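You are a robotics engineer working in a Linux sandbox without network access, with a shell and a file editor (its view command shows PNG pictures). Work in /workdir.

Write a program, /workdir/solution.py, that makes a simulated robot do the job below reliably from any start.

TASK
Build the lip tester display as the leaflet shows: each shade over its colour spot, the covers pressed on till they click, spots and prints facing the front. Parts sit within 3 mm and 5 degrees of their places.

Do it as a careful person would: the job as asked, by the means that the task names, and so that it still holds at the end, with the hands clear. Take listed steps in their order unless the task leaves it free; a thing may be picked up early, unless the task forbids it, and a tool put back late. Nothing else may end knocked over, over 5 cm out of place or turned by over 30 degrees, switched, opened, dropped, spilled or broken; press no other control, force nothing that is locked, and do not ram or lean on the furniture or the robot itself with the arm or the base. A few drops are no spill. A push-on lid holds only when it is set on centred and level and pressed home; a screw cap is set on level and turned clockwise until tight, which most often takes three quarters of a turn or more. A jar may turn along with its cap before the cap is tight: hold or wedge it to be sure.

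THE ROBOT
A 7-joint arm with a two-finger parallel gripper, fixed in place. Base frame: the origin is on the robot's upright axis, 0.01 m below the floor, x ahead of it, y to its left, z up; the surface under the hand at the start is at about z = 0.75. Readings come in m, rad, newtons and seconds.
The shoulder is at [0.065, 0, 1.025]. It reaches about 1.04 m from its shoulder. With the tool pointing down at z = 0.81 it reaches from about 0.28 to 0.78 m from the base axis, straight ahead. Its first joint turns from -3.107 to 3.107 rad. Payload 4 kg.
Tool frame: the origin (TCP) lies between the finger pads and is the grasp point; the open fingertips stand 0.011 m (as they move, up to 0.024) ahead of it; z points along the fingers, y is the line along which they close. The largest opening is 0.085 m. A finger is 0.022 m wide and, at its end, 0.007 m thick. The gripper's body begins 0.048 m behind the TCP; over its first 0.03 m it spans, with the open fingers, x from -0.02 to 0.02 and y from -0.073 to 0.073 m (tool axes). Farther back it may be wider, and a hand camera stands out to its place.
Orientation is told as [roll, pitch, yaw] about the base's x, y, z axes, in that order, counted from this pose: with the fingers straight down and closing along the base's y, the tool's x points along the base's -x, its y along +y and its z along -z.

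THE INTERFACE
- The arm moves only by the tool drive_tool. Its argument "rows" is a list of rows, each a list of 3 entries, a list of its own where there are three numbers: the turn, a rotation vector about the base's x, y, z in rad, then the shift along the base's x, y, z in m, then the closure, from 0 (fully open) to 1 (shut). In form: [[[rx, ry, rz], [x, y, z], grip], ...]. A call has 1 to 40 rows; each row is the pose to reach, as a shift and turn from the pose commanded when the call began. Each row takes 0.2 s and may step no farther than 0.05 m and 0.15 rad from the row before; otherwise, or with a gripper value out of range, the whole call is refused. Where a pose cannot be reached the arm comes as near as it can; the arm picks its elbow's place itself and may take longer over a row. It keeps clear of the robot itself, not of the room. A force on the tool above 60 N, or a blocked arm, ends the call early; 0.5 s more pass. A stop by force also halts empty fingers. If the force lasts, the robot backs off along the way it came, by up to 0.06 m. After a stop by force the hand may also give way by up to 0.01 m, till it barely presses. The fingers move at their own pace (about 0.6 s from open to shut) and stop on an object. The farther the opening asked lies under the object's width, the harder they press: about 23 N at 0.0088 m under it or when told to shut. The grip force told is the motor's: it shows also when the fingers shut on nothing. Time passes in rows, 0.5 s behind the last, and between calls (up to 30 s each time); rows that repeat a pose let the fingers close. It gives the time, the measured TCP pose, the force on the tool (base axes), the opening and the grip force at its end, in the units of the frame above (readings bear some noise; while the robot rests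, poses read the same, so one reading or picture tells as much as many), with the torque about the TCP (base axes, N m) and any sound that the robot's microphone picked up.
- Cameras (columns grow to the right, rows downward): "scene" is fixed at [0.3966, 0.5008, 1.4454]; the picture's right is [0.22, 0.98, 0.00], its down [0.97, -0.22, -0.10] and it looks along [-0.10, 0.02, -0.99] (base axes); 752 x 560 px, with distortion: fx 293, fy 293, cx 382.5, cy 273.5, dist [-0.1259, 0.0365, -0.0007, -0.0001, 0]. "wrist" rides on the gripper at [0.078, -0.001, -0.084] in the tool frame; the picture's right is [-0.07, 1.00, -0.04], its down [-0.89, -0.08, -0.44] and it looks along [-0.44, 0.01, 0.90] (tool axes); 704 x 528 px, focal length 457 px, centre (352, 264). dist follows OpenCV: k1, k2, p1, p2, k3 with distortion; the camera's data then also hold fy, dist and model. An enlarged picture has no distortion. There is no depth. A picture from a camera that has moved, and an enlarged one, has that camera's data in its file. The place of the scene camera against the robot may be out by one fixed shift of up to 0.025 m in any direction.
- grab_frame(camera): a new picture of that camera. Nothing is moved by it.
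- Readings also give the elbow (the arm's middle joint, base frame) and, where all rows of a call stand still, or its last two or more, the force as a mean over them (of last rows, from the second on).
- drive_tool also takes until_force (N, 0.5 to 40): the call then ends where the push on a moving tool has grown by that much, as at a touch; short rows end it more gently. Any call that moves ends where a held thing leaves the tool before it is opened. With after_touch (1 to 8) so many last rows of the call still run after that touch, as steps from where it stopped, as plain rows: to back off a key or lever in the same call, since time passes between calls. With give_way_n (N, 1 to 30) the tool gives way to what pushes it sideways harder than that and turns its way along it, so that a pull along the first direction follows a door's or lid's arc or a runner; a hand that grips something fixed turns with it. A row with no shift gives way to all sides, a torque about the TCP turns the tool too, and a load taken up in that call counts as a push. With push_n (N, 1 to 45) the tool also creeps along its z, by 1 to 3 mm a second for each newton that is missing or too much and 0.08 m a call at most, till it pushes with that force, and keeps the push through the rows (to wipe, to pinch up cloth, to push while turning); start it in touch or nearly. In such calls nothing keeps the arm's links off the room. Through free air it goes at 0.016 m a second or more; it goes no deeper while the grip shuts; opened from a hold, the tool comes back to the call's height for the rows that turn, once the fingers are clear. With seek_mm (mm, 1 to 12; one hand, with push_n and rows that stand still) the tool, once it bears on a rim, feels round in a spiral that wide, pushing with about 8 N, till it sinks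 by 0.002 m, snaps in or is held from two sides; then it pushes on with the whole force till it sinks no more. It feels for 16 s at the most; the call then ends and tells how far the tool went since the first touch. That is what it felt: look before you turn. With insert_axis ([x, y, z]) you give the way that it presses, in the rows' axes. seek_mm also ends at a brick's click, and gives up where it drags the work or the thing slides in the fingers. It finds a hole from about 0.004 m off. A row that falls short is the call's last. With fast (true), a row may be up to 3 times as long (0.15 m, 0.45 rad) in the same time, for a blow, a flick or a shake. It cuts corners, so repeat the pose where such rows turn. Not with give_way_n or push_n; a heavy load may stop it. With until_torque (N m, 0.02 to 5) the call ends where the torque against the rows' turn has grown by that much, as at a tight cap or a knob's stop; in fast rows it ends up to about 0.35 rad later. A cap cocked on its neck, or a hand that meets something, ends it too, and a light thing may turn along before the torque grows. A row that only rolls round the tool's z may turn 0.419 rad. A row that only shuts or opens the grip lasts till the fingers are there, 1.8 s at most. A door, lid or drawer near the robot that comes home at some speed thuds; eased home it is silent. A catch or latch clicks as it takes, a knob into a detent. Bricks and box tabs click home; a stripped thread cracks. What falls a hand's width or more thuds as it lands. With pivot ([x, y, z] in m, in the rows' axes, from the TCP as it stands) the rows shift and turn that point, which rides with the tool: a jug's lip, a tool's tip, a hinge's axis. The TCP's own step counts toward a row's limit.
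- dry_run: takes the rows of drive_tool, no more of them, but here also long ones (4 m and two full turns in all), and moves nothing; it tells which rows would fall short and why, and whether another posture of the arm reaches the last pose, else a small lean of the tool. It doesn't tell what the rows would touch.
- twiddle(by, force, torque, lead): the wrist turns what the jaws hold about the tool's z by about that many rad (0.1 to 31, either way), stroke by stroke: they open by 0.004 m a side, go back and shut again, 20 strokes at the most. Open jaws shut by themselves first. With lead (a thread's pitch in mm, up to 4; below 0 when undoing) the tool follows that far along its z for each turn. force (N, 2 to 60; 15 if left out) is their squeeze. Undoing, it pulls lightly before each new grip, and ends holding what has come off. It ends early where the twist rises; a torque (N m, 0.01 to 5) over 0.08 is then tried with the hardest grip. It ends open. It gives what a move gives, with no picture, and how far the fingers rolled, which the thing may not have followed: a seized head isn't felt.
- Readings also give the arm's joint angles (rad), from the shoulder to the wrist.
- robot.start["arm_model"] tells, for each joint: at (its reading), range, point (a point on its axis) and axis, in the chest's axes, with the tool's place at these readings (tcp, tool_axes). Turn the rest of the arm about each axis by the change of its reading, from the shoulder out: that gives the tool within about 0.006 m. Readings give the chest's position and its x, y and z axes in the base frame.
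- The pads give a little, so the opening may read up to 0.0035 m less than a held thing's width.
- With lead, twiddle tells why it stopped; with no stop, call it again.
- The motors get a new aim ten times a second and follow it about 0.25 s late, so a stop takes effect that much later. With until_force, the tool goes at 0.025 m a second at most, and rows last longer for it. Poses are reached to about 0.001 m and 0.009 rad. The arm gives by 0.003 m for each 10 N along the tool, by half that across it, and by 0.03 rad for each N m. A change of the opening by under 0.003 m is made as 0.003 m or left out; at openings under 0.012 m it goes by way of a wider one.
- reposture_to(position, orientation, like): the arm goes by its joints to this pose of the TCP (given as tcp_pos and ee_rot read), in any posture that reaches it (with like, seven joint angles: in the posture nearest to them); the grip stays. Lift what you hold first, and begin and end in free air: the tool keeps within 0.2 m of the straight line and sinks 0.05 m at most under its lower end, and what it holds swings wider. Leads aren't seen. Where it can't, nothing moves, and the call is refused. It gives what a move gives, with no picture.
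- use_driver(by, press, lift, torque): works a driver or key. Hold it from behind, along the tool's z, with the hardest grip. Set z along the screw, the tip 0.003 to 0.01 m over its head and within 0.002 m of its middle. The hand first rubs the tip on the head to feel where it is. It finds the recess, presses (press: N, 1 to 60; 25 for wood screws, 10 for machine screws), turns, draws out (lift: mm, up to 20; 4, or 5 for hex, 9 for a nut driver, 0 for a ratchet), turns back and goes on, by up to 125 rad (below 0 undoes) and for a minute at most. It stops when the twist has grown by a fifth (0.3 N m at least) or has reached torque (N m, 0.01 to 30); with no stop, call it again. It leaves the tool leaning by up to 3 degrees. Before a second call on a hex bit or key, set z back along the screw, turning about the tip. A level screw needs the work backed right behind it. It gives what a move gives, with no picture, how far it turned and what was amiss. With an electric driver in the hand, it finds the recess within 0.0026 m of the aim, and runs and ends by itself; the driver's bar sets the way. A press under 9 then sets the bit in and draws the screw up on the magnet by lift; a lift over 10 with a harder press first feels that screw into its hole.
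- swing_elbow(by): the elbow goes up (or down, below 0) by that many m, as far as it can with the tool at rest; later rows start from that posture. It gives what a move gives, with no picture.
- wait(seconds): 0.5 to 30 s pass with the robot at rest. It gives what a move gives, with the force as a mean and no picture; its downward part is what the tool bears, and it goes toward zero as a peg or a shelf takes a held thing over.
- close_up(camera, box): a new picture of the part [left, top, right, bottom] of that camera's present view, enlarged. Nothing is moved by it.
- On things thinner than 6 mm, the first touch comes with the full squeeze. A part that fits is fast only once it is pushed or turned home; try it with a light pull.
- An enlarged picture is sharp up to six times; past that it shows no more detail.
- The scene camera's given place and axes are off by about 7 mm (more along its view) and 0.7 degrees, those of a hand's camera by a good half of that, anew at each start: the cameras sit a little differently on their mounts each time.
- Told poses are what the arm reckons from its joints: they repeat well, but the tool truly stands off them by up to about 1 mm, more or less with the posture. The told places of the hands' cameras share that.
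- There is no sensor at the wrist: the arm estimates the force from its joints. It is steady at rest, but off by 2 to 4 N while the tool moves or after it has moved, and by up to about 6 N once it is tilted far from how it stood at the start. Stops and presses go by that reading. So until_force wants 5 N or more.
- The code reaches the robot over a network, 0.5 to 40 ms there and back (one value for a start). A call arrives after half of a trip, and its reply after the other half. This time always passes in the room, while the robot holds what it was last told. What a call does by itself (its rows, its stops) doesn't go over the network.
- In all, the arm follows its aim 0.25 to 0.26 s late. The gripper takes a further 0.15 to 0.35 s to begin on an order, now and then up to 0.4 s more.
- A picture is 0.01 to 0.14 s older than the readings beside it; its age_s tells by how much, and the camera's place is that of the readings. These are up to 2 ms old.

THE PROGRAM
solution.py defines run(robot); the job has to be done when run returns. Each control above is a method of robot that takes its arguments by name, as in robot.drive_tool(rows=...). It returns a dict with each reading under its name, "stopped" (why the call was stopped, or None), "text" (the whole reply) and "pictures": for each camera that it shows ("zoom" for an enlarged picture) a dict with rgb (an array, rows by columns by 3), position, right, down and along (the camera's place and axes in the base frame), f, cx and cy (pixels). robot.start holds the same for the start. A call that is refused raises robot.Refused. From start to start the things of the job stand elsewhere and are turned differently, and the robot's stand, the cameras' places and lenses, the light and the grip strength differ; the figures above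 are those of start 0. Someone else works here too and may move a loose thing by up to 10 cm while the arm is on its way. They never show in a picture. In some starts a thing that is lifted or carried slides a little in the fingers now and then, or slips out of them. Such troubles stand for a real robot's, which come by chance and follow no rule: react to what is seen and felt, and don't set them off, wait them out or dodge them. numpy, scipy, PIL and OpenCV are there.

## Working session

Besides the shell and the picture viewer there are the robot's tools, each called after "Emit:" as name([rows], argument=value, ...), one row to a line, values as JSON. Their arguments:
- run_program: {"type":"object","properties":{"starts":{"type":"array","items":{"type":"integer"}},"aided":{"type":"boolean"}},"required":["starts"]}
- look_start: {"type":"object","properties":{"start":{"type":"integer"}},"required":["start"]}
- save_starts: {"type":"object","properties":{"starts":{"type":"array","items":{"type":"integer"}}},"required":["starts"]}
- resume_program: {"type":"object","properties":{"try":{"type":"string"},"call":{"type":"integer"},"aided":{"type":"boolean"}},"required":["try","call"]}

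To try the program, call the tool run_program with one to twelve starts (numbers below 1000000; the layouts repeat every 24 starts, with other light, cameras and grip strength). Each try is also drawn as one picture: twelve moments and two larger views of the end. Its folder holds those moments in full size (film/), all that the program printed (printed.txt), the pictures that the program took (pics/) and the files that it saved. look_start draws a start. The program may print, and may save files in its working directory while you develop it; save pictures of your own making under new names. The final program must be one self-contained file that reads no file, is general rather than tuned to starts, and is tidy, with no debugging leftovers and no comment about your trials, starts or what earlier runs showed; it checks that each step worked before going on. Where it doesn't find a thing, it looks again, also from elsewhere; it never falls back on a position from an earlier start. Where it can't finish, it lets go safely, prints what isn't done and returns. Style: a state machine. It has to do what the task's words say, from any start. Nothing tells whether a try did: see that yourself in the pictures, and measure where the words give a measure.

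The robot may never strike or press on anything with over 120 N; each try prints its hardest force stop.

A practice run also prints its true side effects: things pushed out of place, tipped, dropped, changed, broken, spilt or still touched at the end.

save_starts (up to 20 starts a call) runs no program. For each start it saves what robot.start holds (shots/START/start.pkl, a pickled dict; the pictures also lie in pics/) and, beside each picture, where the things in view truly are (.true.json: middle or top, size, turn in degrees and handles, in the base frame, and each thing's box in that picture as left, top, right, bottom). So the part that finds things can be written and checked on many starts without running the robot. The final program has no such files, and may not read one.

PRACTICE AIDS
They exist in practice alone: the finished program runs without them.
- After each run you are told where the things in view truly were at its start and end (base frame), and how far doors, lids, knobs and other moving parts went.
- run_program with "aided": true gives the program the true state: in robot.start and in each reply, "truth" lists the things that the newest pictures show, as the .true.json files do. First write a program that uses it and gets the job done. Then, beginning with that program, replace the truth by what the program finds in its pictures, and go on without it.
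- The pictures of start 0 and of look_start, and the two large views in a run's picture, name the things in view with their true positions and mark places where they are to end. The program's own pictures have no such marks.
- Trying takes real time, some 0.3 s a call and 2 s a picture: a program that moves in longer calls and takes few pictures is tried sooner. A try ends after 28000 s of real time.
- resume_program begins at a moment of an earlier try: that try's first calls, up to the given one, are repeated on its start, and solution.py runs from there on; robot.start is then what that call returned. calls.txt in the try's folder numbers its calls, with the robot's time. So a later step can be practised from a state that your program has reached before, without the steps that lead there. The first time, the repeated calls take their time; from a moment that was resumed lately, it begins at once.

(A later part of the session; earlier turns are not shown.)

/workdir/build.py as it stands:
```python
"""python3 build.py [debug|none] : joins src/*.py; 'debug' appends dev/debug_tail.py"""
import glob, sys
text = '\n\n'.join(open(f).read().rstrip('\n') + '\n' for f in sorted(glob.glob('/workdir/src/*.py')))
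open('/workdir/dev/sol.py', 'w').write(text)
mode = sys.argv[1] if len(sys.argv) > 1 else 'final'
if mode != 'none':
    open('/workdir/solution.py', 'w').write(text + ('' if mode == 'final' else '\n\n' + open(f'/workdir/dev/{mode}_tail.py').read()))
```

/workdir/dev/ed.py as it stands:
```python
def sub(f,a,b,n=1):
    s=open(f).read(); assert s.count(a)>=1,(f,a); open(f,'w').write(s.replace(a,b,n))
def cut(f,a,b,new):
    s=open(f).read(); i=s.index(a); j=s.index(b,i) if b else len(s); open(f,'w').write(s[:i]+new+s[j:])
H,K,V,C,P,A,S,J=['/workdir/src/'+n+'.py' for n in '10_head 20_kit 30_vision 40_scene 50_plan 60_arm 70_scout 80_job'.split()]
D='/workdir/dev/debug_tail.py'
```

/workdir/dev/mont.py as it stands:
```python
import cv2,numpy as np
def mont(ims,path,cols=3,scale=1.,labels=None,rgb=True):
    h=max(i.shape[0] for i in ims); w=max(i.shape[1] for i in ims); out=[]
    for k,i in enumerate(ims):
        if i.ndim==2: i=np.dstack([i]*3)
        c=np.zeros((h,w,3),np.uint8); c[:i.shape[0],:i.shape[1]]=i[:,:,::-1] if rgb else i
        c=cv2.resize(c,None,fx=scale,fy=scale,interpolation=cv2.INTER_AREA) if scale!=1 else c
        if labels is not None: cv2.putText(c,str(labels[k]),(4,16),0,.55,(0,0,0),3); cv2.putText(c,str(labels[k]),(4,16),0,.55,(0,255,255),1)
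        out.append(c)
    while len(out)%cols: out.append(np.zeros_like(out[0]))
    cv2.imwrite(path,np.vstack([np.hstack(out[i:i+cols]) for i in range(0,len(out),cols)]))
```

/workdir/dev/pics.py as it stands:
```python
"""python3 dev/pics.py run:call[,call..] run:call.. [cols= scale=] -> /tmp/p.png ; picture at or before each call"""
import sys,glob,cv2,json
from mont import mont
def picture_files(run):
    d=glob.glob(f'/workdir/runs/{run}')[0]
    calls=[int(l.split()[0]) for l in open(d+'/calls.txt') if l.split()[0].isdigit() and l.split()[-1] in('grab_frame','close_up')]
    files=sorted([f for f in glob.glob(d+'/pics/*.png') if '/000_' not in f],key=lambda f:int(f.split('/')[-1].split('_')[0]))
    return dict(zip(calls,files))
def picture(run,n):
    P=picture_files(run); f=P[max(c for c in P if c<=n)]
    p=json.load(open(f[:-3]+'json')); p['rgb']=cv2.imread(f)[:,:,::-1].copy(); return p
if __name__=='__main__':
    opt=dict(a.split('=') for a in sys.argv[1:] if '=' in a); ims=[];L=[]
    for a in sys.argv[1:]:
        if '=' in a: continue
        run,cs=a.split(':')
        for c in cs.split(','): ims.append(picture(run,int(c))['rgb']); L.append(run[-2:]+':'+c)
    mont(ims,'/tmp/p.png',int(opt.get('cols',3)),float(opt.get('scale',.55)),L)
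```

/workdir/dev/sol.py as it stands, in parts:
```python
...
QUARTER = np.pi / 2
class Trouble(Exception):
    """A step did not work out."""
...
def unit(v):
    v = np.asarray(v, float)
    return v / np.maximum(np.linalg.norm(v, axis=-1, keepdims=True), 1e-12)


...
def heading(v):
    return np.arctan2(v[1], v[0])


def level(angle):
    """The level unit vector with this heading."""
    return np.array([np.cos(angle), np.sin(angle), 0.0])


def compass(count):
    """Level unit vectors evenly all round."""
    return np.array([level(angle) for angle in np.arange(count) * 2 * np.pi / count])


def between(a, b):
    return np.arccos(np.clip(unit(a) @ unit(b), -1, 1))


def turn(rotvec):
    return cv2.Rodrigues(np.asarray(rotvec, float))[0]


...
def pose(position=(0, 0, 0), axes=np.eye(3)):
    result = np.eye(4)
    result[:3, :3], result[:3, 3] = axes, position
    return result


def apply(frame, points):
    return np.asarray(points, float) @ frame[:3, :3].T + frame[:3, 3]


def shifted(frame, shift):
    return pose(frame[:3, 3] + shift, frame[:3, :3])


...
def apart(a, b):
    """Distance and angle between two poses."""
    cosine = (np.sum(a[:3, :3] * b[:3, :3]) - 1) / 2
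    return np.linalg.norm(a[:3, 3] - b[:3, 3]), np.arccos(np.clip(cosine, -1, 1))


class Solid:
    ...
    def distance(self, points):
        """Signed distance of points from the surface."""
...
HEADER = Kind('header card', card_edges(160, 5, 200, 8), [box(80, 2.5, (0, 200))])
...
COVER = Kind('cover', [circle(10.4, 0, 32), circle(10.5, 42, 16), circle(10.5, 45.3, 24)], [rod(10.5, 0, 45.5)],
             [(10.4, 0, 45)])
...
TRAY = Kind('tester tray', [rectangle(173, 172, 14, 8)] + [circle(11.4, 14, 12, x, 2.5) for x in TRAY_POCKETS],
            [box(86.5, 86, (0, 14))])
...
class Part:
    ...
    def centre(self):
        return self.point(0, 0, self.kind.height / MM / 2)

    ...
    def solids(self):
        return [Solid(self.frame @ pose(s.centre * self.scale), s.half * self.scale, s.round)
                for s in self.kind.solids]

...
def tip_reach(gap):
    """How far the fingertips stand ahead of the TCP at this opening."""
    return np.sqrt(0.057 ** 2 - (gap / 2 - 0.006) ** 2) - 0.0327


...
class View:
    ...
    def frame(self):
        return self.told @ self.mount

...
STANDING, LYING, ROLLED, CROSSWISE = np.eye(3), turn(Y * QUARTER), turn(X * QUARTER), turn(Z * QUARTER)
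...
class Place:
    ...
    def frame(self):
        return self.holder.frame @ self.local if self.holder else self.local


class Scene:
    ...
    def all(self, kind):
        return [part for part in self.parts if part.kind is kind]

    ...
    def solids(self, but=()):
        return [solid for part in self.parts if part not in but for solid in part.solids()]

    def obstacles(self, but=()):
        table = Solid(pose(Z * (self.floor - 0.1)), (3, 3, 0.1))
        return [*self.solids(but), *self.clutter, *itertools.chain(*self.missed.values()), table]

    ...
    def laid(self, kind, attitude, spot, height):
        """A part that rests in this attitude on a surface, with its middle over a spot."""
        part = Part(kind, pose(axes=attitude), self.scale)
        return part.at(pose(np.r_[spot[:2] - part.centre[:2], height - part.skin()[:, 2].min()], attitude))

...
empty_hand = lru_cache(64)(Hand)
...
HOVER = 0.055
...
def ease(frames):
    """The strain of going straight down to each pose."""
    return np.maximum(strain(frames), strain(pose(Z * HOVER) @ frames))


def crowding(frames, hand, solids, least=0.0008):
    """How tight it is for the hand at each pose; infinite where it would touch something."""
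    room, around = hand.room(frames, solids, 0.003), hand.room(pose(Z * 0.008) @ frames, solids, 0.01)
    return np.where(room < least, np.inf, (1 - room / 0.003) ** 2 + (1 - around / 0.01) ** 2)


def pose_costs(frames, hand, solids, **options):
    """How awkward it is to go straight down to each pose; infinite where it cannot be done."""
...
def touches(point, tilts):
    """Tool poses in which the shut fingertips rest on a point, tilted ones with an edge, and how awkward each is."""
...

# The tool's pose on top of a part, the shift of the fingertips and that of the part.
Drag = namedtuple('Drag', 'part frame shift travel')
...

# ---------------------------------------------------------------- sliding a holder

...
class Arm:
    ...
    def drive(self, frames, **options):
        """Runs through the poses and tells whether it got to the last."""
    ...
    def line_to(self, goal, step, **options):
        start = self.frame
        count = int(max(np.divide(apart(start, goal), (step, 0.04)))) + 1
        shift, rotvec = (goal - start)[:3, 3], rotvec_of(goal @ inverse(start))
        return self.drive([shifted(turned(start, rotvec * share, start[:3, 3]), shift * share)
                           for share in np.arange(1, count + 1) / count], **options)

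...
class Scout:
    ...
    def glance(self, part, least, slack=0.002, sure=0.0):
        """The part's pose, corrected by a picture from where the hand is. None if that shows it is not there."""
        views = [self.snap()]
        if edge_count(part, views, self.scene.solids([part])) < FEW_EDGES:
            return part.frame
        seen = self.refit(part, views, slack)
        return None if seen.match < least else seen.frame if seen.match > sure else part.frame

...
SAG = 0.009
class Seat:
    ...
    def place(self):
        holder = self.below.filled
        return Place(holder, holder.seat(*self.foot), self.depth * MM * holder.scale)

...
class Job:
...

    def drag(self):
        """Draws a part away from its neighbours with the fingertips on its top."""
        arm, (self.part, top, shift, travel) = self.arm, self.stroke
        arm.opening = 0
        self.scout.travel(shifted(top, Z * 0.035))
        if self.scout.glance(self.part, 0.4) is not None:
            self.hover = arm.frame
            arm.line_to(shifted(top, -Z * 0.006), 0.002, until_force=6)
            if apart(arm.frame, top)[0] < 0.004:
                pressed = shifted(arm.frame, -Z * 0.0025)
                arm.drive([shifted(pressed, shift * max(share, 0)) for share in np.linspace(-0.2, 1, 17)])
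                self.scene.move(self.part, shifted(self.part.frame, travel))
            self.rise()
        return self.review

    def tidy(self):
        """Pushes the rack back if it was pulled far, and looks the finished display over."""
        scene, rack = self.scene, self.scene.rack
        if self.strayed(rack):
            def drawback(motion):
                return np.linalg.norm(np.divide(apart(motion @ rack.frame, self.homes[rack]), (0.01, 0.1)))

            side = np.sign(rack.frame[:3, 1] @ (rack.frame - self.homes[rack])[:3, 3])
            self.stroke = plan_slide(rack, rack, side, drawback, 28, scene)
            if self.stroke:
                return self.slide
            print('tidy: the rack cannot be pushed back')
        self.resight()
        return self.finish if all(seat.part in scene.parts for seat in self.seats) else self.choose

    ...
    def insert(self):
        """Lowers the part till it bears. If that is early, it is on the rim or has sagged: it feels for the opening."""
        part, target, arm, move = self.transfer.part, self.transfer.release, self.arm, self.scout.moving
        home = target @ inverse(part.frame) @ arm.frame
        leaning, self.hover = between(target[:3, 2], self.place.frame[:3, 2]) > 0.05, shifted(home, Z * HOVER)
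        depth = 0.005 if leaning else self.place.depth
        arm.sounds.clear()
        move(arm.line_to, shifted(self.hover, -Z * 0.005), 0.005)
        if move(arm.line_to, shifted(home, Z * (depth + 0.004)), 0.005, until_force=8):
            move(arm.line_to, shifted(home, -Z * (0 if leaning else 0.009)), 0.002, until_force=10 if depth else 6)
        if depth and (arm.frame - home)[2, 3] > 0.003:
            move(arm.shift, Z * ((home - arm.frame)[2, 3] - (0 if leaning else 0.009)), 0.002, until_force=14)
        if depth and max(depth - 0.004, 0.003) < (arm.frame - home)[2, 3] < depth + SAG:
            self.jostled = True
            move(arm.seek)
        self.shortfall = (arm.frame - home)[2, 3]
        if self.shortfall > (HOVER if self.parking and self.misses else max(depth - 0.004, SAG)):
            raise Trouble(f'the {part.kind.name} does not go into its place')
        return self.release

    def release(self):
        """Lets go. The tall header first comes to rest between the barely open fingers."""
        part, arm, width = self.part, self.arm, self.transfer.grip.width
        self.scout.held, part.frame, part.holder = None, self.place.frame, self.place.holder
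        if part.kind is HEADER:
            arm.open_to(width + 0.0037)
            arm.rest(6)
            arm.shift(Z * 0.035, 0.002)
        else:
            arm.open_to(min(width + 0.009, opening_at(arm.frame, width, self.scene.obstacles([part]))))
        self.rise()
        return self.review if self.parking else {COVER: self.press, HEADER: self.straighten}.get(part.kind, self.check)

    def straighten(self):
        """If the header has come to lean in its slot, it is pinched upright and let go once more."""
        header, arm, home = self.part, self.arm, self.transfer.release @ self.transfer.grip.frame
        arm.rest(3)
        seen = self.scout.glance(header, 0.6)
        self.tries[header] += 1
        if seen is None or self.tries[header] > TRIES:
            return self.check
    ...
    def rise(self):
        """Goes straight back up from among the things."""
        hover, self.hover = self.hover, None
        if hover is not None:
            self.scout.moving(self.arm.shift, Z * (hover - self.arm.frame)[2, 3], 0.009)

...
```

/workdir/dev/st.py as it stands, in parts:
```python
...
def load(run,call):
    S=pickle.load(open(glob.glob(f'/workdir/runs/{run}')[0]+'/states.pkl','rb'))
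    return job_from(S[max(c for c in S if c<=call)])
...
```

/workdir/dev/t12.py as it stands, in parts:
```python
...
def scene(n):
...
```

```bash
cd /workdir && python3 build.py && grep -v "refit\|study" runs/054_start320/log.txt | awk '$1>270' | cut -c1-230 | head -150
```

```text
 276  485   picked gap 22.4 q [ 0.9  1.1 -0.1  0.8  0.1  1.2 -0.4] F [0.7, -0.2, 1.0]
 278  488   in hand: belief err[-0.2 -0.1 -0.7] yaw - tilt 0 firm 0.78 
 281  494    down [ 0.1  0.1 -0.3] F [1.0, 1.8, 1.3] q [ 0.6  0.7 -0.2  1.6  0.2  0.8  0.3]
 284  497  clear 0.74
 284  497 CHOOSE lip gloss (-60, 0, 5)  cost 0.0 width 19 tilt 0 [ 0.   0.  80.3] lean 0
 292  507   picked gap 19.2 q [ 0.3  0.9 -0.   0.9  0.   1.3 -0.1] F [0.8, 0.6, 0.7]
 294  511   in hand: belief err[-0.4 -1.  -0.8] yaw - tilt 0 firm 0.70 
 297  518    down [-0.1  0.2 -0.2] F [0.9, -0.2, 2.6] q [ 0.9  0.8 -0.2  1.1  0.1  1.3 -0.1]
 300  521 CHOOSE lip gloss (-20, 0, 5)  cost 0.0 width 19 tilt 0 [ 0.   0.  80.3] lean 0
 308  531   picked gap 19.2 q [ 0.4  0.9 -0.   1.   0.   1.2 -0.1] F [0.4, 0.7, 0.6]
 310  535   in hand: belief err[-0.6 -0.1  3. ] yaw - tilt 0 firm 0.61 
 314  542    down [-0.1  0.9  3.4] F [0.4, 0.5, 0.6] q [ 0.7  0.8 -0.3  1.2  0.2  1.2  0.4]
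 320  550 CHOOSE lip gloss (20, 0, 5)  cost 0.0 width 19 tilt 0 [ 0.   0.  80.3] lean 0
 328  560   picked gap 19.2 q [ 0.4  0.8 -0.   1.1  0.   1.2 -0.2] F [0.4, -1.3, 1.4]
 330  563   in hand: belief err[-0.8 -0.3 -0.4] yaw - tilt 0 firm 0.81 
 333  570    down [ 0.  -0.2  0.9] F [0.4, 0.8, 1.9] q [ 0.7  0.7 -0.2  1.2  0.2  1.2  0.2]
 336  572 CHOOSE lip gloss (60, 0, 5)  cost 0.0 width 19 tilt 0 [ 0.   0.  80.3] lean 0
 344  582   picked gap 19.2 q [ 0.5  0.8 -0.1  1.1  0.1  1.2 -0. ] F [0.3, 0.2, -0.2]
 346  585   in hand: belief err[-0.3  0.2 -1.5] yaw - tilt 0 firm 0.81 
 349  592    down [-0.2  0.2 -0.6] F [-1.4, 0.6, 1.8] q [ 0.6  0.7 -0.3  1.2  0.2  1.2  0.6]
 352  594 CHOOSE cover (0, 0, 28)  cost 0.0 width 23 tilt 0 [ 0.   0.  49.9] lean 0
 360  607   picked gap 22.4 q [ 0.2  0.7  0.   1.5 -0.   1.  -0.1] F [1.3, 1.3, 0.0]
 362  612   in hand: belief - firm 0.89 
 366  620    down [0.7 0.9 0.5] F [1.7, -0.1, 1.9] q [ 0.8  0.7 -0.2  1.4  0.2  1.  -0.2]
 376  632    !! drive_tool None snap  [0.831, 0.707, -0.241, 1.351, 0.176, 1.096, -0.042]
 379  635 CHOOSE cover (0, 0, 28)  cost 1.4 width 23 tilt 64 [-18.    0.   53.9] lean 0
 384  647 TROUBLE pick the cover is not between the fingers -> recover tcp [540.2 180.5 784.4] gap 38.8
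 391  658   look_over 3 []
 401  670 NOTE forget cover [473.8 238.9 767.5] 0.26
 431  725 CHOOSE cover (0, 0, 28)  cost 1.4 width 23 tilt 64 [-18.    0.   53.9] lean 0
 440  740   picked gap 22.4 q [ 1.   0.8  0.7  1.7 -0.1  0.7 -1.3] F [-0.6, 1.8, -0.6]
 443  746   in hand: belief - firm 0.24 lying
 443  746 TROUBLE align the cover has slid in the fingers -> recover tcp [400.  396.9 930.1] gap 22.4
 445  752   in hand: belief - firm 0.16 lying
 448  757    down [ 0.1  0.7 -0.8] F [-2.8, 1.1, -0.2] q [ 1.1  0.9  0.7  1.7 -0.2  0.6 -1.3]
 456  768   look_over 3 []
 474  790   look_over 2 []
 476  796 CHOOSE cover (0, 0, 28)  cost 1.5 width 23 tilt 64 [-18.    0.   53.9] lean 0
 484  813   picked gap 22.4 q [ 0.6  0.7 -0.   1.8  0.7  0.8 -2.1] F [-1.6, 0.4, 0.7]
 486  822    !! swing_elbow None None SHORT [0.122, 0.696, -0.272, 2.037, -1.487, 0.906, -0.49]
 487  822   in hand: belief - firm 0.73 lying
 490  829    down [0.4 0.  2.6] F [2.6, -1.2, 3.5] q [ 0.1  0.8 -0.3  2.  -1.6  0.9 -0.3]
 500  845    !! drive_tool None snap  [0.801, 0.675, -0.145, 1.398, 0.103, 1.073, -0.183]
 503  848 CHOOSE cover (0, 0, 28)  cost 2.0 width 23 tilt 64 [18.   0.  46.3] lean 0
 512  860   picked gap 22.4 q [ 0.5  1.  -0.1  0.9  0.2  1.6  0.5] F [0.6, 1.0, 0.4]
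 514  869    !! swing_elbow None None SHORT [0.133, 0.808, -0.127, 1.733, -1.127, 1.213, 2.484]
 516  869   in hand: belief - firm 0.83 lying
 519  875    down [-0.1  0.7  2.6] F [3.4, -0.7, 2.7] q [ 0.1  0.9 -0.1  1.7 -1.2  1.2  2.6]
 528  889    !! drive_tool None snap  [1.087, 0.674, 0.482, 1.456, -0.333, 1.091, 0.244]
 531  891 NOTE regrip False False
 536  912 NOTE drag cover [-11.5 -18.5  -0.1]
 542  919   look_over 3 []
 548  928 NOTE regrip False False
 553  948 NOTE drag cover [-16.2 -17.8  -0.1]
 559  956   look_over 3 []
 565  964 NOTE forget cover [437.6 236.6 750.8] 0.26
 575 1000 NOTE regrip False False
 580 1020 NOTE drag cover [-19.9 -16.1  -0. ]
 586 1028   look_over 3 []
 592 1036 NOTE forget cover [431.1 234.9 750.8] 0.25
 598 1064 NOTE regrip True [  1.   -0.1   0.  120.9 576.7 750.5]
 598 1064 CHOOSE cover (0, 0, 28) parking cost 2.1 width 23 tilt 90 [20.1  0.   4.5] lean 90
 602 1080 TROUBLE pick the fingers met something on their way to the cover -> recover tcp [426.8 239.5 792.2] gap 31.6
 609 1090   look_over 3 []
 615 1099 NOTE regrip True [  1.   -0.1   0.  120.9 576.7 750.5]
 615 1099 CHOOSE cover (0, 0, 28) parking cost 2.4 width 23 tilt 90 [24.1  0.   4.5] lean 90
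 622 1120   picked gap 21.6 q [ 0.8  0.6  0.3  1.8 -0.2  0.7  0.2] F [1.0, -0.1, 1.3]
 623 1126   in hand: belief - firm 0.00 lying
 626 1130    down [-0.4  0.6  3.9] F [-1.2, 0.9, 0.5] q [ 1.6  1.1  0.4  0.9 -0.4  1.4 -1.4]
 634 1142   look_over 3 []
 644 1155 CHOOSE cover (0, 0, 28)  cost 0.8 width 23 tilt 64 [-21.6   0.   46.3] lean 0
 651 1168   picked gap 22.4 q [ 0.9  1.1 -0.6  1.   0.1  1.3  1.6] F [1.6, 0.2, 1.3]
 654 1178   in hand: belief - firm 0.82 lying
 658 1186    down [ 0.3 -0.4  3.5] F [3.9, -0.7, 2.9] q [ 0.2  1.  -0.1  1.4 -0.9  1.5 -0.7]
 668 1201    !! drive_tool None snap  [0.675, 0.635, -0.086, 1.466, 0.066, 1.033, 0.01]
 674 1208 CHOOSE wand cup (62, -55, 8)  cost 0.7 width 30 tilt 16 [ 3.7  0.  55.9] lean 0
 681 1219   picked gap 29.6 q [ 0.7  0.9 -0.1  1.   0.1  0.9  0.1] F [1.7, 1.2, 0.5]
 683 1223   in hand: belief err[-0.1 -0.1 -0. ] yaw - tilt 0 firm 0.81 
 686 1229    down [-0.3  0.7  0.9] F [0.8, 0.0, 1.4] q [ 0.8  0.6  0.   2.   0.1  0.2 -0.2]
 699 1258   look_over 2 []
 699 1258 NOTE slide panel rack 4 from home [37.8  5.1]
 699 1258 CHOOSE price strip (-40, -61.5, 8)  cost 0.7 width 4 tilt 0 [ 0.   0.  50.1] lean 11
 708 1277   picked gap 4.4 q [ 1.1  1.  -0.4  1.   0.4  1.2  0.8] F [1.8, 1.4, 0.9]
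 710 1280   in hand: belief err[-0.1  0.2 -0.3] yaw 0.4 tilt 11  
 713 1285    down [0.5 0.3 1.1] F [2.7, 1.5, 1.5] q [ 0.8  0.6 -0.3  1.9  0.5  0.5  0.7]
 716 1288 CHOOSE header card (0, 67, 8)  cost 2.0 width 5 tilt 24 [ -5.8   0.  209.9] lean 0
 724 1302   picked gap 5.6 q [ 1.   1.   0.   0.4 -0.4  1.6 -1.9] F [2.6, 0.0, -1.1]
 727 1316   in hand: belief err[ 1.6 -3.7 20.3] yaw -0.6 tilt 2  
 730 1320    down [ 0.6 -0.1 34.6] F [0.6, 1.2, 2.0] q [ 0.9  1.  -0.3  0.6  0.6  1.8  1.1]
 730 1320 TROUBLE insert the header card does not go into its place -> recover tcp [481.3 452.1 992. ] gap 5.6
 733 1323   in hand: belief err[ 2.9 -4.  19.9] yaw 0.0 tilt 2  
 736 1328    down [-0.1 -0.2 34.5] F [0.2, 1.4, 0.6] q [ 0.9  1.  -0.3  0.6  0.6  1.8  1.1]
 736 1328 TROUBLE insert the header card does not go into its place -> recover tcp [480.6 451.4 991.9] gap 5.6
 740 1343   in hand: belief err[-3.4  3.9 20.3] yaw -0.1 tilt 2  
 743 1347    down [ 1.1 -0.8 45.5] F [3.6, -0.2, 1.8] q [ 1.   1.   0.   0.4 -0.4  1.5 -1.9]
 753 1370   look_over 3 [('ader card', [276, 593, 770], 125.0, 90)]
 757 1374 NOTE forget header card [365.1 666.9 852.9] 0.15
 765 1391   look_over 2 [('ader card', [276, 593, 770], 125.0, 90)]
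 819 1491    !! swing_elbow None None SHORT [0.298, -0.075, 1.091, 1.799, 0.031, 1.009, -0.038]
 856 1563    !! swing_elbow None None SHORT [0.599, -0.052, 0.929, 1.798, -0.009, 1.005, 0.007]
 859 1566    !! swing_elbow None None SHORT [0.433, -0.091, 1.161, 1.801, 0.054, 1.007, -0.056]
 862 1571    !! swing_elbow None None SHORT [-0.476, 0.646, 0.312, 0.866, -0.272, 1.293, 0.117]
 890 1631 NOTE VERDICT ['lipstick[-1.1  2.2 -0. ] y0 t0', 'lipstick[-0.8  2.3 -0. ] y0 t0', 'lipstick[-0.3  2.8 -0. ] y0 t0', 'header card[-237.7  -81.3  -86.5] y179 t90']
 890 1631 real 1580 cpu 378 MB 971
```

```bash
cd /workdir && awk '$1>=531 && $1<=622' runs/054_start320/log.txt | grep -i "cover" | grep -v "refit [a-z_]* cover  " | cut -c1-200; cat src/60_arm.py; sed -n 1,139p src/70_scout.py | grep -n "def moving" -A22
```

```text
 533  901   refit drag cover lying 1 0.77 d [0.2 0.3 0. ] -
 536  912 NOTE drag cover [-11.5 -18.5  -0.1]
 542  919   refit review cover lying 3 0.65 d [6.1 8.1 0.3] -
 548  928   refit inspect cover lying 3 0.86 d [ 5.7  7.9 -0.1] -
 550  938   refit drag cover lying 1 0.67 d [-0.1 -0.   0. ] -
 553  948 NOTE drag cover [-16.2 -17.8  -0.1]
 559  956   refit review cover lying 3 0.24 d [-1.5  3.3  3.8] -
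 565  964   refit inspect cover lying 3 0.26 d [-0.  -0.3 11.7] -
 565  964 NOTE forget cover [437.6 236.6 750.8] 0.26
 575 1000   refit inspect cover lying 3 0.87 d [-0.2 -0.3 -0.6] -
 577 1010   refit drag cover lying 1 0.70 d [-0.1  0.1  0. ] -
 580 1020 NOTE drag cover [-19.9 -16.1  -0. ]
 586 1028   refit review cover lying 3 0.28 d [0.3 2.3 5. ] -
 592 1036   refit inspect cover lying 3 0.25 d [-2.3  0.2  0.9] -
 592 1036 NOTE forget cover [431.1 234.9 750.8] 0.25
 598 1064   refit inspect cover lying 3 0.87 d [-0.5 -0.1  0.9] -
 598 1064 CHOOSE cover (0, 0, 28) parking cost 2.1 width 23 tilt 90 [20.1  0.   4.5] lean 90
 600 1077   refit approach cover lying 1 0.77 d [0.1 0.3 0. ] -
 602 1080 TROUBLE pick the fingers met something on their way to the cover -> recover tcp [426.8 239.5 792.2] gap 31.6
 609 1090   refit review cover lying 3 0.61 d [-0.1 -0.1  0.4] -
 615 1099   refit inspect cover lying 3 0.89 d [-0.2 -0.2 -0. ] -
 615 1099 CHOOSE cover (0, 0, 28) parking cost 2.4 width 23 tilt 90 [24.1  0.   4.5] lean 90
 617 1112   refit approach cover lying 1 0.74 d [0.3 0.1 0. ] -
# ---------------------------------------------------------------- the arm

class Arm:
    """Moves the tool. Rows are reckoned from the measured pose, so a short move takes up what a long one missed."""

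    def __init__(self, robot):
        self.robot, self.opening, self.sounds = robot, OPEN, []
        self.note(robot.start)

    def note(self, reply):
        self.frame = pose(reply['tcp_pos'], Rotation.from_euler('xyz', reply['ee_rot']).as_matrix() @ DOWN)
        self.gap, self.force, self.joints = reply['finger_gap'], reply['contact_force'], reply['joint angles']
        stop = reply.get('stopped') or ''
        self.dropped, self.bumped = 'left the tool' in stop, 'its limit' in stop or 'something outside' in stop
        if reply.get('heard'):
            self.sounds.append(str(reply['heard']))
        return reply

    def drive(self, frames, **options):
        """Runs through the poses and tells whether it got to the last."""
        closure = float(np.clip(1 - self.opening / OPEN, 0, 1))
        for first in range(0, len(frames), 40):
            rows = [[rotvec_of(frame @ inverse(self.frame)).tolist(), (frame - self.frame)[:3, 3].tolist(), closure]
                    for frame in frames[first:first + 40]]
            reply = self.note(self.robot.drive_tool(rows=rows, **options))
            if reply['stopped'] or 'out of reach' in reply['text']:
                return False
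        return True

    def follow(self, way, pace):
        frames = rows_along(way, pace)
        return self.drive([*frames, frames[-1]])

    def line_to(self, goal, step, **options):
        start = self.frame
        count = int(max(np.divide(apart(start, goal), (step, 0.04)))) + 1
        shift, rotvec = (goal - start)[:3, 3], rotvec_of(goal @ inverse(start))
        return self.drive([shifted(turned(start, rotvec * share, start[:3, 3]), shift * share)
                           for share in np.arange(1, count + 1) / count], **options)

    def shift(self, by, step, **options):
        return self.line_to(shifted(self.frame, by), step, **options)

    def open_to(self, gap):
        self.opening = gap
        self.drive([self.frame])

    def rest(self, seconds):
        self.note(self.robot.wait(seconds=seconds))

    def seek(self):
        self.drive([self.frame] * 2, push_n=10, seek_mm=4, insert_axis=[0, 0, -1])

    def raise_elbow(self):
        if abs(self.joints[2]) > 0.9:
            with suppress(self.robot.Refused):
                self.note(self.robot.swing_elbow(by=0.3))

    def unwind(self):
        """Takes up the plain posture, elbow up, high over the table."""
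        bearing = float(np.clip(stances_of(self.frame[None])[0, 0], 0, 1.2))
        home = frames_of(np.array([[bearing, 0.45, 0.385, 0, 0, 0]]))[0]
        angles = Rotation.from_matrix(home[:3, :3] @ DOWN).as_euler('xyz')
        self.note(self.robot.reposture_to(position=home[:3, 3].tolist(), orientation=angles.tolist(),
                                          like=[bearing, 0.33, 0, 1.3, 0, 1.5, 0]))
27:    def moving(self, move, *arguments, **options):
28-        """Makes a move of the arm; what is held goes along."""
29-        start = self.arm.frame
30-        arrived = move(*arguments, **options)
31-        if self.held:
32-            self.held.frame = self.arm.frame @ inverse(start) @ self.held.frame
33-            if self.arm.dropped or self.arm.gap < 0.6 * self.held_gap:
34-                part, self.held = self.held, None
35-                self.scene.forget(part)
36-                raise Trouble(f'the {part.kind.name} slipped out of the fingers')
37-        return arrived
38-
39-    def travel(self, goal):
40-        """Moves through free air."""
41-        for attempt in range(3):
42-            way = self.way_to(goal)
43-            if way is None:
44-                raise Trouble('there is no free way')
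45-            arrived = self.moving(self.arm.follow, way, 0.8 if self.held or attempt else 1.0)
46-            if self.arm.bumped:
47-                raise Bump('the hand met something on its way')
48-            self.moving(self.arm.raise_elbow)
49-            if arrived:
```

```bash
cd /workdir/dev && python3 pics.py 054_start320:721,724,727,733,740,750 cols=3 scale=0.6
```

```text
(no output)
```

View /tmp/p.png

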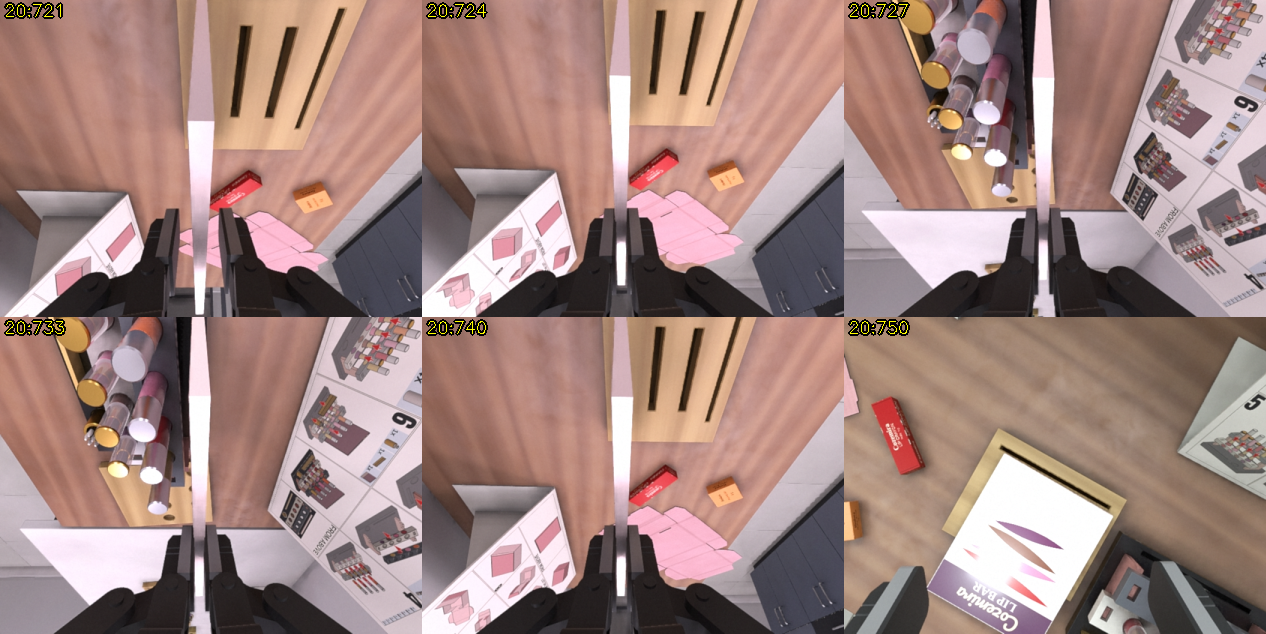

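```bash
cd /workdir/dev && grep -l plan_drag *.py; cat t44.py | head -40; cat mkdrop.sh; cat drop.py | head -60; grep -n "def compass" -A4 ../src/10_head.py; grep -n "def level" -A4 ../src/10_head.py; grep -n "NOTE drag" ../runs/*/log.txt | cut -c1-120
```

```text
sol.py
solution_v11of12.py
solution_v14of14.py
t44.py
from st import *
j=load('047_start200',508); sc=j.scene
c=[p for p in sc.all(COVER) if not p.upright][0]
b=sc.base; yaw=heading(b.frame[:3,0])
seat=[s for s in j.seats if s.kind is COVER and not s.part][0]
for x,y,a in [(126,-56,90),(126,-56,-90),(126,-20,90),(126,20,90),(126,55,90),(-126,0,90),(0,-88,0),(0,88,0),(60,88,180)]:
    c.frame=sc.laid(COVER,turn(Z*(yaw+np.radians(a)))@LYING,b.point(x,y,0),sc.floor).frame; out=[]; t=time.time()
    for k in range(6):
        if j.plan_direct([seat],[(seat,c)]): out.append('direct'); break
        if j.plan_regrip([(seat,c)]): out.append('regrip'); break
        d=plan_drag(c,sc.obstacles([c]))
        if not d: out.append('STUCK'); break
        out.append(str((d.travel@b.frame[:3,:3]*1e3)[:2].round())+'t%.2f'%between(d.frame[:3,2],-Z)); c.frame=shifted(c.frame,d.travel)
    print(x,y,a,*out,'%.0fs'%(time.time()-t),flush=True)
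#!/bin/sh
cd /workdir && python3 build.py debug && echo "CHANCE = {$1}" >> solution.py && cat dev/drop.py >> solution.py && python3 -c "import ast;ast.parse(open('/workdir/solution.py').read())"
# development only: lets go of parts on purpose to practise the recoveries
import zlib
_drop = {'rows': None, 'done': Counter()}
_pick = Job.pick
def pick(s):
    kind = s.transfer.part.kind
    rng = _drop.setdefault('rng', np.random.default_rng(zlib.crc32(s.scene.base.frame.tobytes())))
    _drop['rows'] = None
    if (kind is not PANEL or s.transfer.part.axis[2] > .99) and _drop['done'][kind] < 1 and rng.random() < CHANCE.get(kind, 0):
        _drop['rows'] = int(rng.choice(CHANCE.get('rows', [0, 1, 2, 3, 4, 5, 6, 8, 10]))); _drop['done'][kind] += 1
    return _pick(s)
Job.pick = pick
_armfollow = Arm.follow
def _f(s, way, pace):
    k = _drop['rows']
    if k is None: return _armfollow(s, way, pace)
    _drop['rows'] = None
    if s.opening > 0: return _armfollow(s, way, pace)
    frames = rows_along(way, pace); k = min(k, max(len(frames) - 4, 0)); c = 1 - (s.gap + 0.008) / OPEN
    rows = [[rotvec_of(f @ inverse(s.frame)).tolist(), (f - s.frame)[:3, 3].tolist(), 1.0 if i < k else float(c)] for i, f in enumerate(frames[:k + 3])]
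    s.note(s.robot.drive_tool(rows=rows)); s.rest(1); s.open_to(0); s.dropped = s.gap < 0.002
    LOG('NOTE DROP', k, 'gap %.1f' % (s.gap * 1e3))
    return False
Arm.follow = _f
_finish = Job.finish
def finish(s):
    if s.seat and s.seat.kind not in (PANEL, *BARS) and not s.scout.held and s.seat in s.seats:
        LOG('NOTE GIVEUP', s.seat.kind.name)
        bad = [x for x in s.seats if x.kind is s.seat.kind and not x.part]
        s.steps = [[x for x in st if x not in bad and x.below not in bad] for st in s.steps]
        return s.choose
    return _finish(s)
Job.finish = finish

_rise = Job.rise
def rise(s):
    if s.scout.held and s.hover is not None and _drop['rows'] == -1:
        _drop['rows'] = None; arm = s.arm; k = int(_drop['rng'].integers(2, 7)); c = 1 - (arm.gap + 0.006) / OPEN
        def go():
            arm.note(arm.robot.drive_tool(rows=[[[0, 0, 0], [0, 0, 0.009 * min(i + 1, k)], 1.0 if i < k else float(c)] for i in range(k + 4)])); arm.rest(1)
            arm.opening = OPEN * (1 - c); arm.shift(Z * (0.06 - 0.009 * k), 0.009); arm.open_to(0); arm.dropped = arm.gap < 0.002
            LOG('NOTE DROP rise', k * 9, 'gap %.1f' % (arm.gap * 1e3))
        hover, s.hover = s.hover, None
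        s.scout.moving(go); s.hover = hover
    return _rise(s)
Job.rise = rise
62:def compass(count):
63-    """Level unit vectors evenly all round."""
64-    return np.array([level(angle) for angle in np.arange(count) * 2 * np.pi / count])
65-
66-
57:def level(angle):
58-    """The level unit vector with this heading."""
59-    return np.array([np.cos(angle), np.sin(angle), 0.0])
60-
61-
../runs/032_start73/log.txt:534: 827 1523 NOTE drag price strip [ 13.  -22.5   0. ]
../runs/032_start73/log.txt:549: 846 1567 NOTE drag price strip [ 13.  -22.5   0. ]
../runs/032_start73/log.txt:565: 865 1611 NOTE drag price strip [ 13.  -22.5   0. ]
../runs/032_start73/log.txt:580: 884 1655 NOTE drag price strip [ 13.  -22.5   0. ]
../runs/032_start73/log.txt:616: 931 1766 NOTE drag price strip [ 13.  -22.5   0. ]
../runs/032_start76/log.txt:377: 606 1064 NOTE drag wand cup [-20.1 -12.2  -0.1]
../runs/032_start78/log.txt:434: 714 1259 NOTE drag price strip [-26.   0.   0.]
../runs/034_start104/log.txt:221: 439  756 NOTE drag cover [-11.5 -18.5  -0. ]
../runs/034_start104/log.txt:249: 456  791 NOTE drag cover [-19.6 -16.7  -0.2]
../runs/039_start110/log.txt:175: 348  628 NOTE drag lipstick [19.8 11.5  0.1]
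../runs/039_start110/log.txt:202: 383  735 NOTE drag lipstick [ 1.4 17.9 -0.2]
../runs/043_start69/log.txt:326: 504  877 NOTE drag lip gloss [-12.6 -20.2  -0.2]
../runs/044_start141/log.txt:302: 442  784 NOTE drag lip gloss [23.8 -9.3 -0.2]
../runs/044_start141/log.txt:332: 459  820 NOTE drag lip gloss [23.1 -5.4 -0.2]
../runs/044_start142/log.txt:479: 722 1322 NOTE drag cover [-11.4  -6.2  -0. ]
../runs/044_start144/log.txt:194: 344  611 NOTE drag lipstick [ -7.7 -11.6   0. ]
../runs/044_start144/log.txt:223: 365  664 NOTE drag lipstick [-11.8  -5.6   0.1]
../runs/045_start140/log.txt:135: 281  574 NOTE drag side panel [-13.   22.5   0. ]
../runs/047_start200/log.txt:260: 513  881 NOTE drag cover [-16.  -18.6  -0.1]
../runs/047_start200/log.txt:287: 530  916 NOTE drag cover [-22.1 -10.4   1.6]
../runs/049_start200/log.txt:3: 515  883 NOTE drag cover [-71.1 -55.2  -0.4]
../runs/054_start320/log.txt:264: 536  912 NOTE drag cover [-11.5 -18.5  -0.1]
../runs/054_start320/log.txt:286: 553  948 NOTE drag cover [-16.2 -17.8  -0.1]
../runs/054_start320/log.txt:314: 580 1020 NOTE drag cover [-19.9 -16.1  -0. ]
```

```bash
cd /workdir/dev && cat > /tmp/e.py <<'EOF'
from ed import *
cut(P, "# The tool's pose on top of a part, the shift", "# ---------------------------------------------------------------- sliding a holder", '''# The tool's pose on top of a part or beside it, the shift of the fingertips and that of the part.
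Drag = namedtuple('Drag', 'part frame on_top shift travel')


def strokes_on(part):
    """The ways to move a part with the shut fingertips: where they begin, whether on its top, and both shifts.

    A block goes along with them. A lying tube rolls under them, or is pushed lengthwise at one end.
    """
    top = np.r_[part.centre[:2], part.skin()[:, 2].max()]
    if not part.kind.tubes:
        return [(top, True, shift, shift) for shift in 0.026 * compass(24)]
    bearing, behind = heading(part.axis), part.kind.height * part.scale / 2 + 0.017
    sideways = [level(bearing + side * QUARTER) for side in (-1, 1)]
    lengthwise = [side * level(bearing + skew) for side in (-1, 1) for skew in (0, -0.1, 0.1, -0.2, 0.2)]
    return ([(top, True, 0.026 * way, 0.013 * way) for way in sideways]
            + [(top - Z * 0.008 - behind * way, False, (length + 0.008) * way, length * way)
               for way in lengthwise for length in np.arange(0.02, 0.15, 0.02)])


def plan_drag(part, solids):
    """The stroke that gets a part clearest of its neighbours without the fingertips running off it, or None."""
    skin, hand, shares = part.skin(), empty_hand(0), np.linspace(0, 1, 7)

    def gaps(travel):
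        return np.min([solid.distance(skin + travel) for solid in solids[:-1]], axis=0)

    def merit(travel):
        room = gaps(travel).clip(None, min(tightest + 0.025, 0.05))
        remoteness = max(np.linalg.norm((part.centre + travel)[:2]), 0.68)
        return room.min() + room.mean() - 0.45 * remoteness - 0.15 * np.linalg.norm(travel)

    tightest = gaps(0).min()
    for point, on_top, shift, travel in sorted(strokes_on(part), key=lambda stroke: -merit(stroke[3])):
        if merit(travel) > merit(0) and all(gaps(s * travel).min() > min(tightest, 0.005) - 0.003 for s in shares):
            frames, costs = touches(point, (0.02, 0.1, 0.2, 0.3, 0.45))
            if on_top:
                last_touch = (inverse(frames) @ np.r_[point + travel - shift, 1])[:, :3] - Z * tip_reach(0)
                overrun = np.abs(last_touch / (0.018, 0.0135, 0.004)).max(1)
                costs += np.where(overrun < 1, 2 * overrun ** 2, np.inf)
            else:
                askew = np.abs((unit(shift) @ frames[:, :3, :2]).prod(1))
                costs += 6 * askew + crowding(frames, hand, part.solids())
            costs += np.max([pose_costs(pose(s * shift) @ frames, hand, solids) for s in shares], axis=0)
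            if np.isfinite(costs).any():
                return Drag(part, frames[costs.argmin()], on_top, shift, travel)
    return None


''')
cut(J, "    def drag(self):", "    def tidy(self):", '''    def drag(self):
        """Draws or pushes a part away from its neighbours with the shut fingertips."""
        arm, (self.part, start, on_top, shift, travel) = self.arm, self.stroke
        arm.opening = 0
        self.scout.travel(shifted(start, Z * 0.035))
        if self.scout.glance(self.part, 0.4) is not None:
            self.hover = arm.frame
            arm.line_to(shifted(start, -Z * 0.006 * on_top), 0.002, until_force=6)
            if apart(arm.frame, start)[0] < 0.004:
                if on_top:
                    pressed = shifted(arm.frame, -Z * 0.0025)
                    arm.drive([shifted(pressed, shift * max(share, 0)) for share in np.linspace(-0.2, 1, 17)])
                else:
                    arm.shift(shift, 0.003, until_force=8)
                    arm.shift(-0.003 * unit(shift), 0.002)
                self.scene.move(self.part, shifted(self.part.frame, travel))
            self.rise()
        return self.review

''')
sub(J, '''        self.shortfall = (arm.frame - home)[2, 3]
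        if self.shortfall > (HOVER if self.parking and self.misses else max(depth - 0.004, SAG)):
            raise Trouble(f'the {part.kind.name} does not go into its place')
        return self.release
''', '''        self.shortfall = (arm.frame - home)[2, 3]
        inside = self.shortfall < max(depth - 0.004, SAG) or part.kind is HEADER and self.misses and self.dab(home)
        if not inside and not (self.parking and self.misses and self.shortfall < HOVER):
            raise Trouble(f'the {part.kind.name} does not go into its place')
        return self.release

    def dab(self, home):
        """Dabs a card that hangs low and askew in the fingers down along its slot. True if it has sunk in."""
        arm, move, depth = self.arm, self.scout.moving, self.place.depth
        over, heights = shifted(home, Z * (self.shortfall + depth + 0.003)), {0.0: self.shortfall}

        def height_at(offset):
            move(arm.shift, Z * (over - arm.frame)[2, 3], 0.005)
            move(arm.line_to, shifted(over, self.place.frame[:3, 0] * offset), 0.003)
            move(arm.shift, -Z * (2 * depth + 0.012), 0.003, until_force=10)
            return (arm.frame - home)[2, 3]

        for offset in np.outer(np.arange(1, 6), (0.003, -0.003)).ravel():
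            heights[offset] = height_at(offset)
            deepest = min(heights, key=lambda other: heights[other] + 0.2 * abs(other - offset))
            sunk = max(heights.values()) - depth / 2
            if heights[deepest] < sunk:
                return deepest == offset or height_at(deepest) < sunk
        return False
''')
EOF
PYTHONPATH=$PYTHONPATH:. python3 /tmp/e.py && python3 ../build.py none && sed -i "s/+'t%.2f'%between/+'TP'[not d.on_top]+' t%.2f'%between/" t44.py && python3 t44.py
```

```text
126 -56 90 [ -0. -80.]P t0.02 direct 9s
126 -56 -90 [ -0. -80.]P t0.02 direct 8s
126 -20 90 STUCK 24s
126 20 90 STUCK 17s
126 55 90 [  2. -20.]P t0.02 STUCK 21s
-126 0 90 STUCK 24s
0 -88 0 [  0. -13.]T t0.02 [  0. -13.]T t0.10 direct 22s
0 88 0 STUCK 26s
60 88 180 STUCK 24s
```

```bash
cd /workdir/dev && mkdir -p /tmp/old && cp solution_v11of12.py /tmp/old/sol.py && cp st.py /tmp/old/ && sed "s/+'TP'\[not d.on_top\]//" t44.py > /tmp/old/t44.py && (cd /tmp/old && python3 t44.py) ; cat > t48.py <<'EOF'
from st import *
j=load('047_start200',508); sc=j.scene
c=[p for p in sc.all(COVER) if not p.upright][0]
b=sc.base; yaw=heading(b.frame[:3,0])
tr=sc.all(TRAY)[0]
print('scale',b.scale,'tray corners',[(apply(inverse(b.frame),tr.point(x,y,0))[:2]*1e3/b.scale).round() for x in(-86,86) for y in (-86,86)])
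for x,y,a in [(126,-20,90),(126,20,90),(-126,0,90),(0,88,0)]:
    c.frame=sc.laid(COVER,turn(Z*(yaw+np.radians(a)))@LYING,b.point(x,y,0),sc.floor).frame
    solids=sc.obstacles([c]); hand=empty_hand(0)
    for point,on_top,shift,travel in strokes_on(c):
        if on_top or (abs(np.linalg.norm(travel)-.02)<1e-6 and abs(unit(travel)@c.axis)>.9999):
            frames,costs=touches(point,(0.02,.1,.2,.3,.45,.6)); e=ease(frames); r=hand.room(frames,solids,.003); r2=hand.room(frames,c.solids(),.003)
            ok=np.isfinite(e)&((r2>.0008)|on_top)
            print(x,y,on_top,(travel@b.frame[:3,:3]*1e3)[:2].round(),'best room %.1f'%(r[ok].max()*1e3),'n',(ok&(r>.0008)).sum(),'tilts',sorted({round(between(f[:3,2],-Z),2) for f in frames[ok&(r>.0008)]}))
EOF
python3 t48.py
```

```text
126 -56 90 [  8. -20.] t0.02 regrip 16s
126 -56 -90 [  8. -20.] t0.02 direct 7s
126 -20 90 [  8. -20.] t0.02 [ -0. -32.] t0.00 regrip 22s
126 20 90 [  5. -24.] t0.45 [  2. -26.] t0.00 [ -0. -32.] t0.00 [  2. -26.] t0.00 regrip 32s
126 55 90 [ 1. 26.] t0.02 direct 4s
-126 0 90 [ -5. -24.] t0.02 [-12. -10.] t0.00 direct 10s
0 -88 0 [ -3. -13.] t0.02 [ -3. -13.] t0.10 direct 20s
0 88 0 [26.  2.] t0.45 [20.  8.] t0.30 [ 3. 13.] t0.10 direct 37s
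60 88 180 [-26.   1.] t0.45 [ 3. 13.] t0.02 [ 3. 13.] t0.10 [20.  8.] t0.02 direct 43s
scale 1.0789445746959974 tray corners [array([158., -92.]), array([143.,  79.]), array([329., -78.]), array([315.,  94.])]
126 -20 True [13.  0.] best room 3.0 n 32 tilts [np.float64(0.02), np.float64(0.1), np.float64(0.45), np.float64(0.6)]
126 -20 True [-13.   0.] best room 3.0 n 32 tilts [np.float64(0.02), np.float64(0.1), np.float64(0.45), np.float64(0.6)]
126 -20 False [ -0. -20.] best room -0.4 n 0 tilts []
126 -20 False [ 0. 20.] best room 3.0 n 18 tilts [np.float64(0.02), np.float64(0.1), np.float64(0.2), np.float64(0.3)]
126 20 True [13.  0.] best room 3.0 n 28 tilts [np.float64(0.45), np.float64(0.6)]
126 20 True [-13.   0.] best room 3.0 n 28 tilts [np.float64(0.45), np.float64(0.6)]
126 20 False [ -0. -20.] best room 1.6 n 3 tilts [np.float64(0.02)]
126 20 False [ 0. 20.] best room 2.2 n 2 tilts [np.float64(0.02)]
-126 0 True [13.  0.] best room 3.0 n 23 tilts [np.float64(0.02), np.float64(0.45), np.float64(0.6)]
-126 0 True [-13.   0.] best room 3.0 n 23 tilts [np.float64(0.02), np.float64(0.45), np.float64(0.6)]
-126 0 False [ -0. -20.] best room -1.8 n 0 tilts []
-126 0 False [ 0. 20.] best room 3.0 n 6 tilts [np.float64(0.02), np.float64(0.1)]
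0 88 True [  0. -13.] best room 1.0 n 1 tilts [np.float64(0.45)]
0 88 True [-0. 13.] best room 1.0 n 1 tilts [np.float64(0.45)]
0 88 False [-20.  -0.] best room -1.2 n 0 tilts []
0 88 False [20.  0.] best room -1.5 n 0 tilts []
```

```bash
cd /workdir && for f in runs/03[49]_start1[01][04] runs/043_start69 runs/044_start14[124] runs/047_start200 runs/049_start200; do echo $f; awk '/NOTE drag/{print substr($0,1,80); k=$5; n=2} n>0 && /refit (review|inspect)/ && /lying/ {print substr($0,1,130); n--}' $f/log.txt; done
```

```text
runs/034_start100
runs/034_start104
 439  756 NOTE drag cover [-11.5 -18.5  -0. ]
 445  765   refit review cover lying 3 0.64 d [ 7.6  7.2 -0.1] -
 451  773   refit inspect cover lying 3 0.85 d [ 7.4  7.  -0.5] -
 456  791 NOTE drag cover [-19.6 -16.7  -0.2]
 466  806   refit review cover lying 3 0.70 d [ 7.2  3.2 -0.4] -
 472  814   refit inspect cover lying 3 0.88 d [7.4 3.2 0.3] -
runs/039_start110
 348  628 NOTE drag lipstick [19.8 11.5  0.1]
 354  637   refit review lipstick lying 3 0.27 d [ 3.4 -1.   4. ] err[-6.5  7.5  4.6] yaw - tilt 90
 360  647   refit inspect lipstick lying 3 0.29 d [ 2.7 -2.6  2.2] err[-7.2  5.9  2.8] yaw - tilt 90
 383  735 NOTE drag lipstick [ 1.4 17.9 -0.2]
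 389  744   refit review lipstick lying 3 0.63 d [-2.2 -2.7 -1.1] err[ 0.2 -0.2 -0.3] yaw - tilt 90
 395  753   refit inspect lipstick lying 3 0.76 d [-2.2 -2.6 -0.3] err[ 0.2 -0.2  0.5] yaw - tilt 90
runs/043_start69
 504  877 NOTE drag lip gloss [-12.6 -20.2  -0.2]
 510  885   refit review lip gloss lying 3 0.37 d [-0.3  1.5 -6.1] err[ 7.  -0.5 -6.4] yaw - tilt 90
 516  894   refit inspect lip gloss lying 3 0.47 d [ 0.4  1.4 -1.1] err[ 7.6 -0.6 -1.3] yaw - tilt 90
runs/044_start141
 442  784 NOTE drag lip gloss [23.8 -9.3 -0.2]
 448  793   refit review lip gloss lying 3 0.61 d [-1.3 -2.3 -0.8] err[ 0.1 -1.5 -1.5] yaw - tilt 90
 454  801   refit inspect lip gloss lying 3 0.85 d [-1.5 -2.5  0.4] err[-0.1 -1.7 -0.2] yaw - tilt 90
 459  820 NOTE drag lip gloss [23.1 -5.4 -0.2]
 466  831   refit review lip gloss lying 3 0.65 d [ 0.8  2.4 -1.4] err[-0.1 -1.7 -1.8] yaw - tilt 90
 472  839   refit inspect lip gloss lying 3 0.85 d [0.8 2.1 0.1] err[-0.1 -2.  -0.3] yaw - tilt 90
runs/044_start142
 722 1322 NOTE drag cover [-11.4  -6.2  -0. ]
 728 1330   refit review cover lying 3 0.69 d [-0.1 -1.1  0.1] -
 734 1337   refit inspect cover lying 3 0.90 d [ 0.3 -0.9  0.4] -
runs/044_start144
 344  611 NOTE drag lipstick [ -7.7 -11.6   0. ]
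 354  624   refit review lipstick lying 3 0.63 d [-0.2 -0.1 -0.2] err[ 0.6 -0.9 -0.5] yaw - tilt 90
 354  624   refit review lipstick lying 3 0.58 d [-2.   2.4  0.3] err[ 1.  -1.3 -0.5] yaw - tilt 90
 365  664 NOTE drag lipstick [-11.8  -5.6   0.1]
 371  671   refit review lipstick lying 3 0.66 d [-0.1 -0.3 -0.3] err[ 0.7 -1.1 -0.6] yaw - tilt 90
 371  671   refit review lipstick lying 3 0.43 d [-5.4  2.6 -3.7] err[ 0.8  0.7 -5.5] yaw - tilt 90
runs/047_start200
 513  881 NOTE drag cover [-16.  -18.6  -0.1]
 519  890   refit review cover lying 3 0.62 d [ 8.6 -0.6 -0.1] -
 525  898   refit inspect cover lying 3 0.71 d [ 6.8 -2.3 -5.2] -
 530  916 NOTE drag cover [-22.1 -10.4   1.6]
 536  924   refit review cover lying 3 0.32 d [5.5 4.2 6.1] -
 542  931   refit inspect cover lying 3 0.82 d [10.6  7.1  2.3] -
runs/049_start200
 515  883 NOTE drag cover [-71.1 -55.2  -0.4]
 521  892   refit review cover lying 3 0.16 d [ 3.6  2.2 -0.2] -
 527  900   refit inspect cover lying 3 0.21 d [ 6.5 -2.9 11.9] -
```

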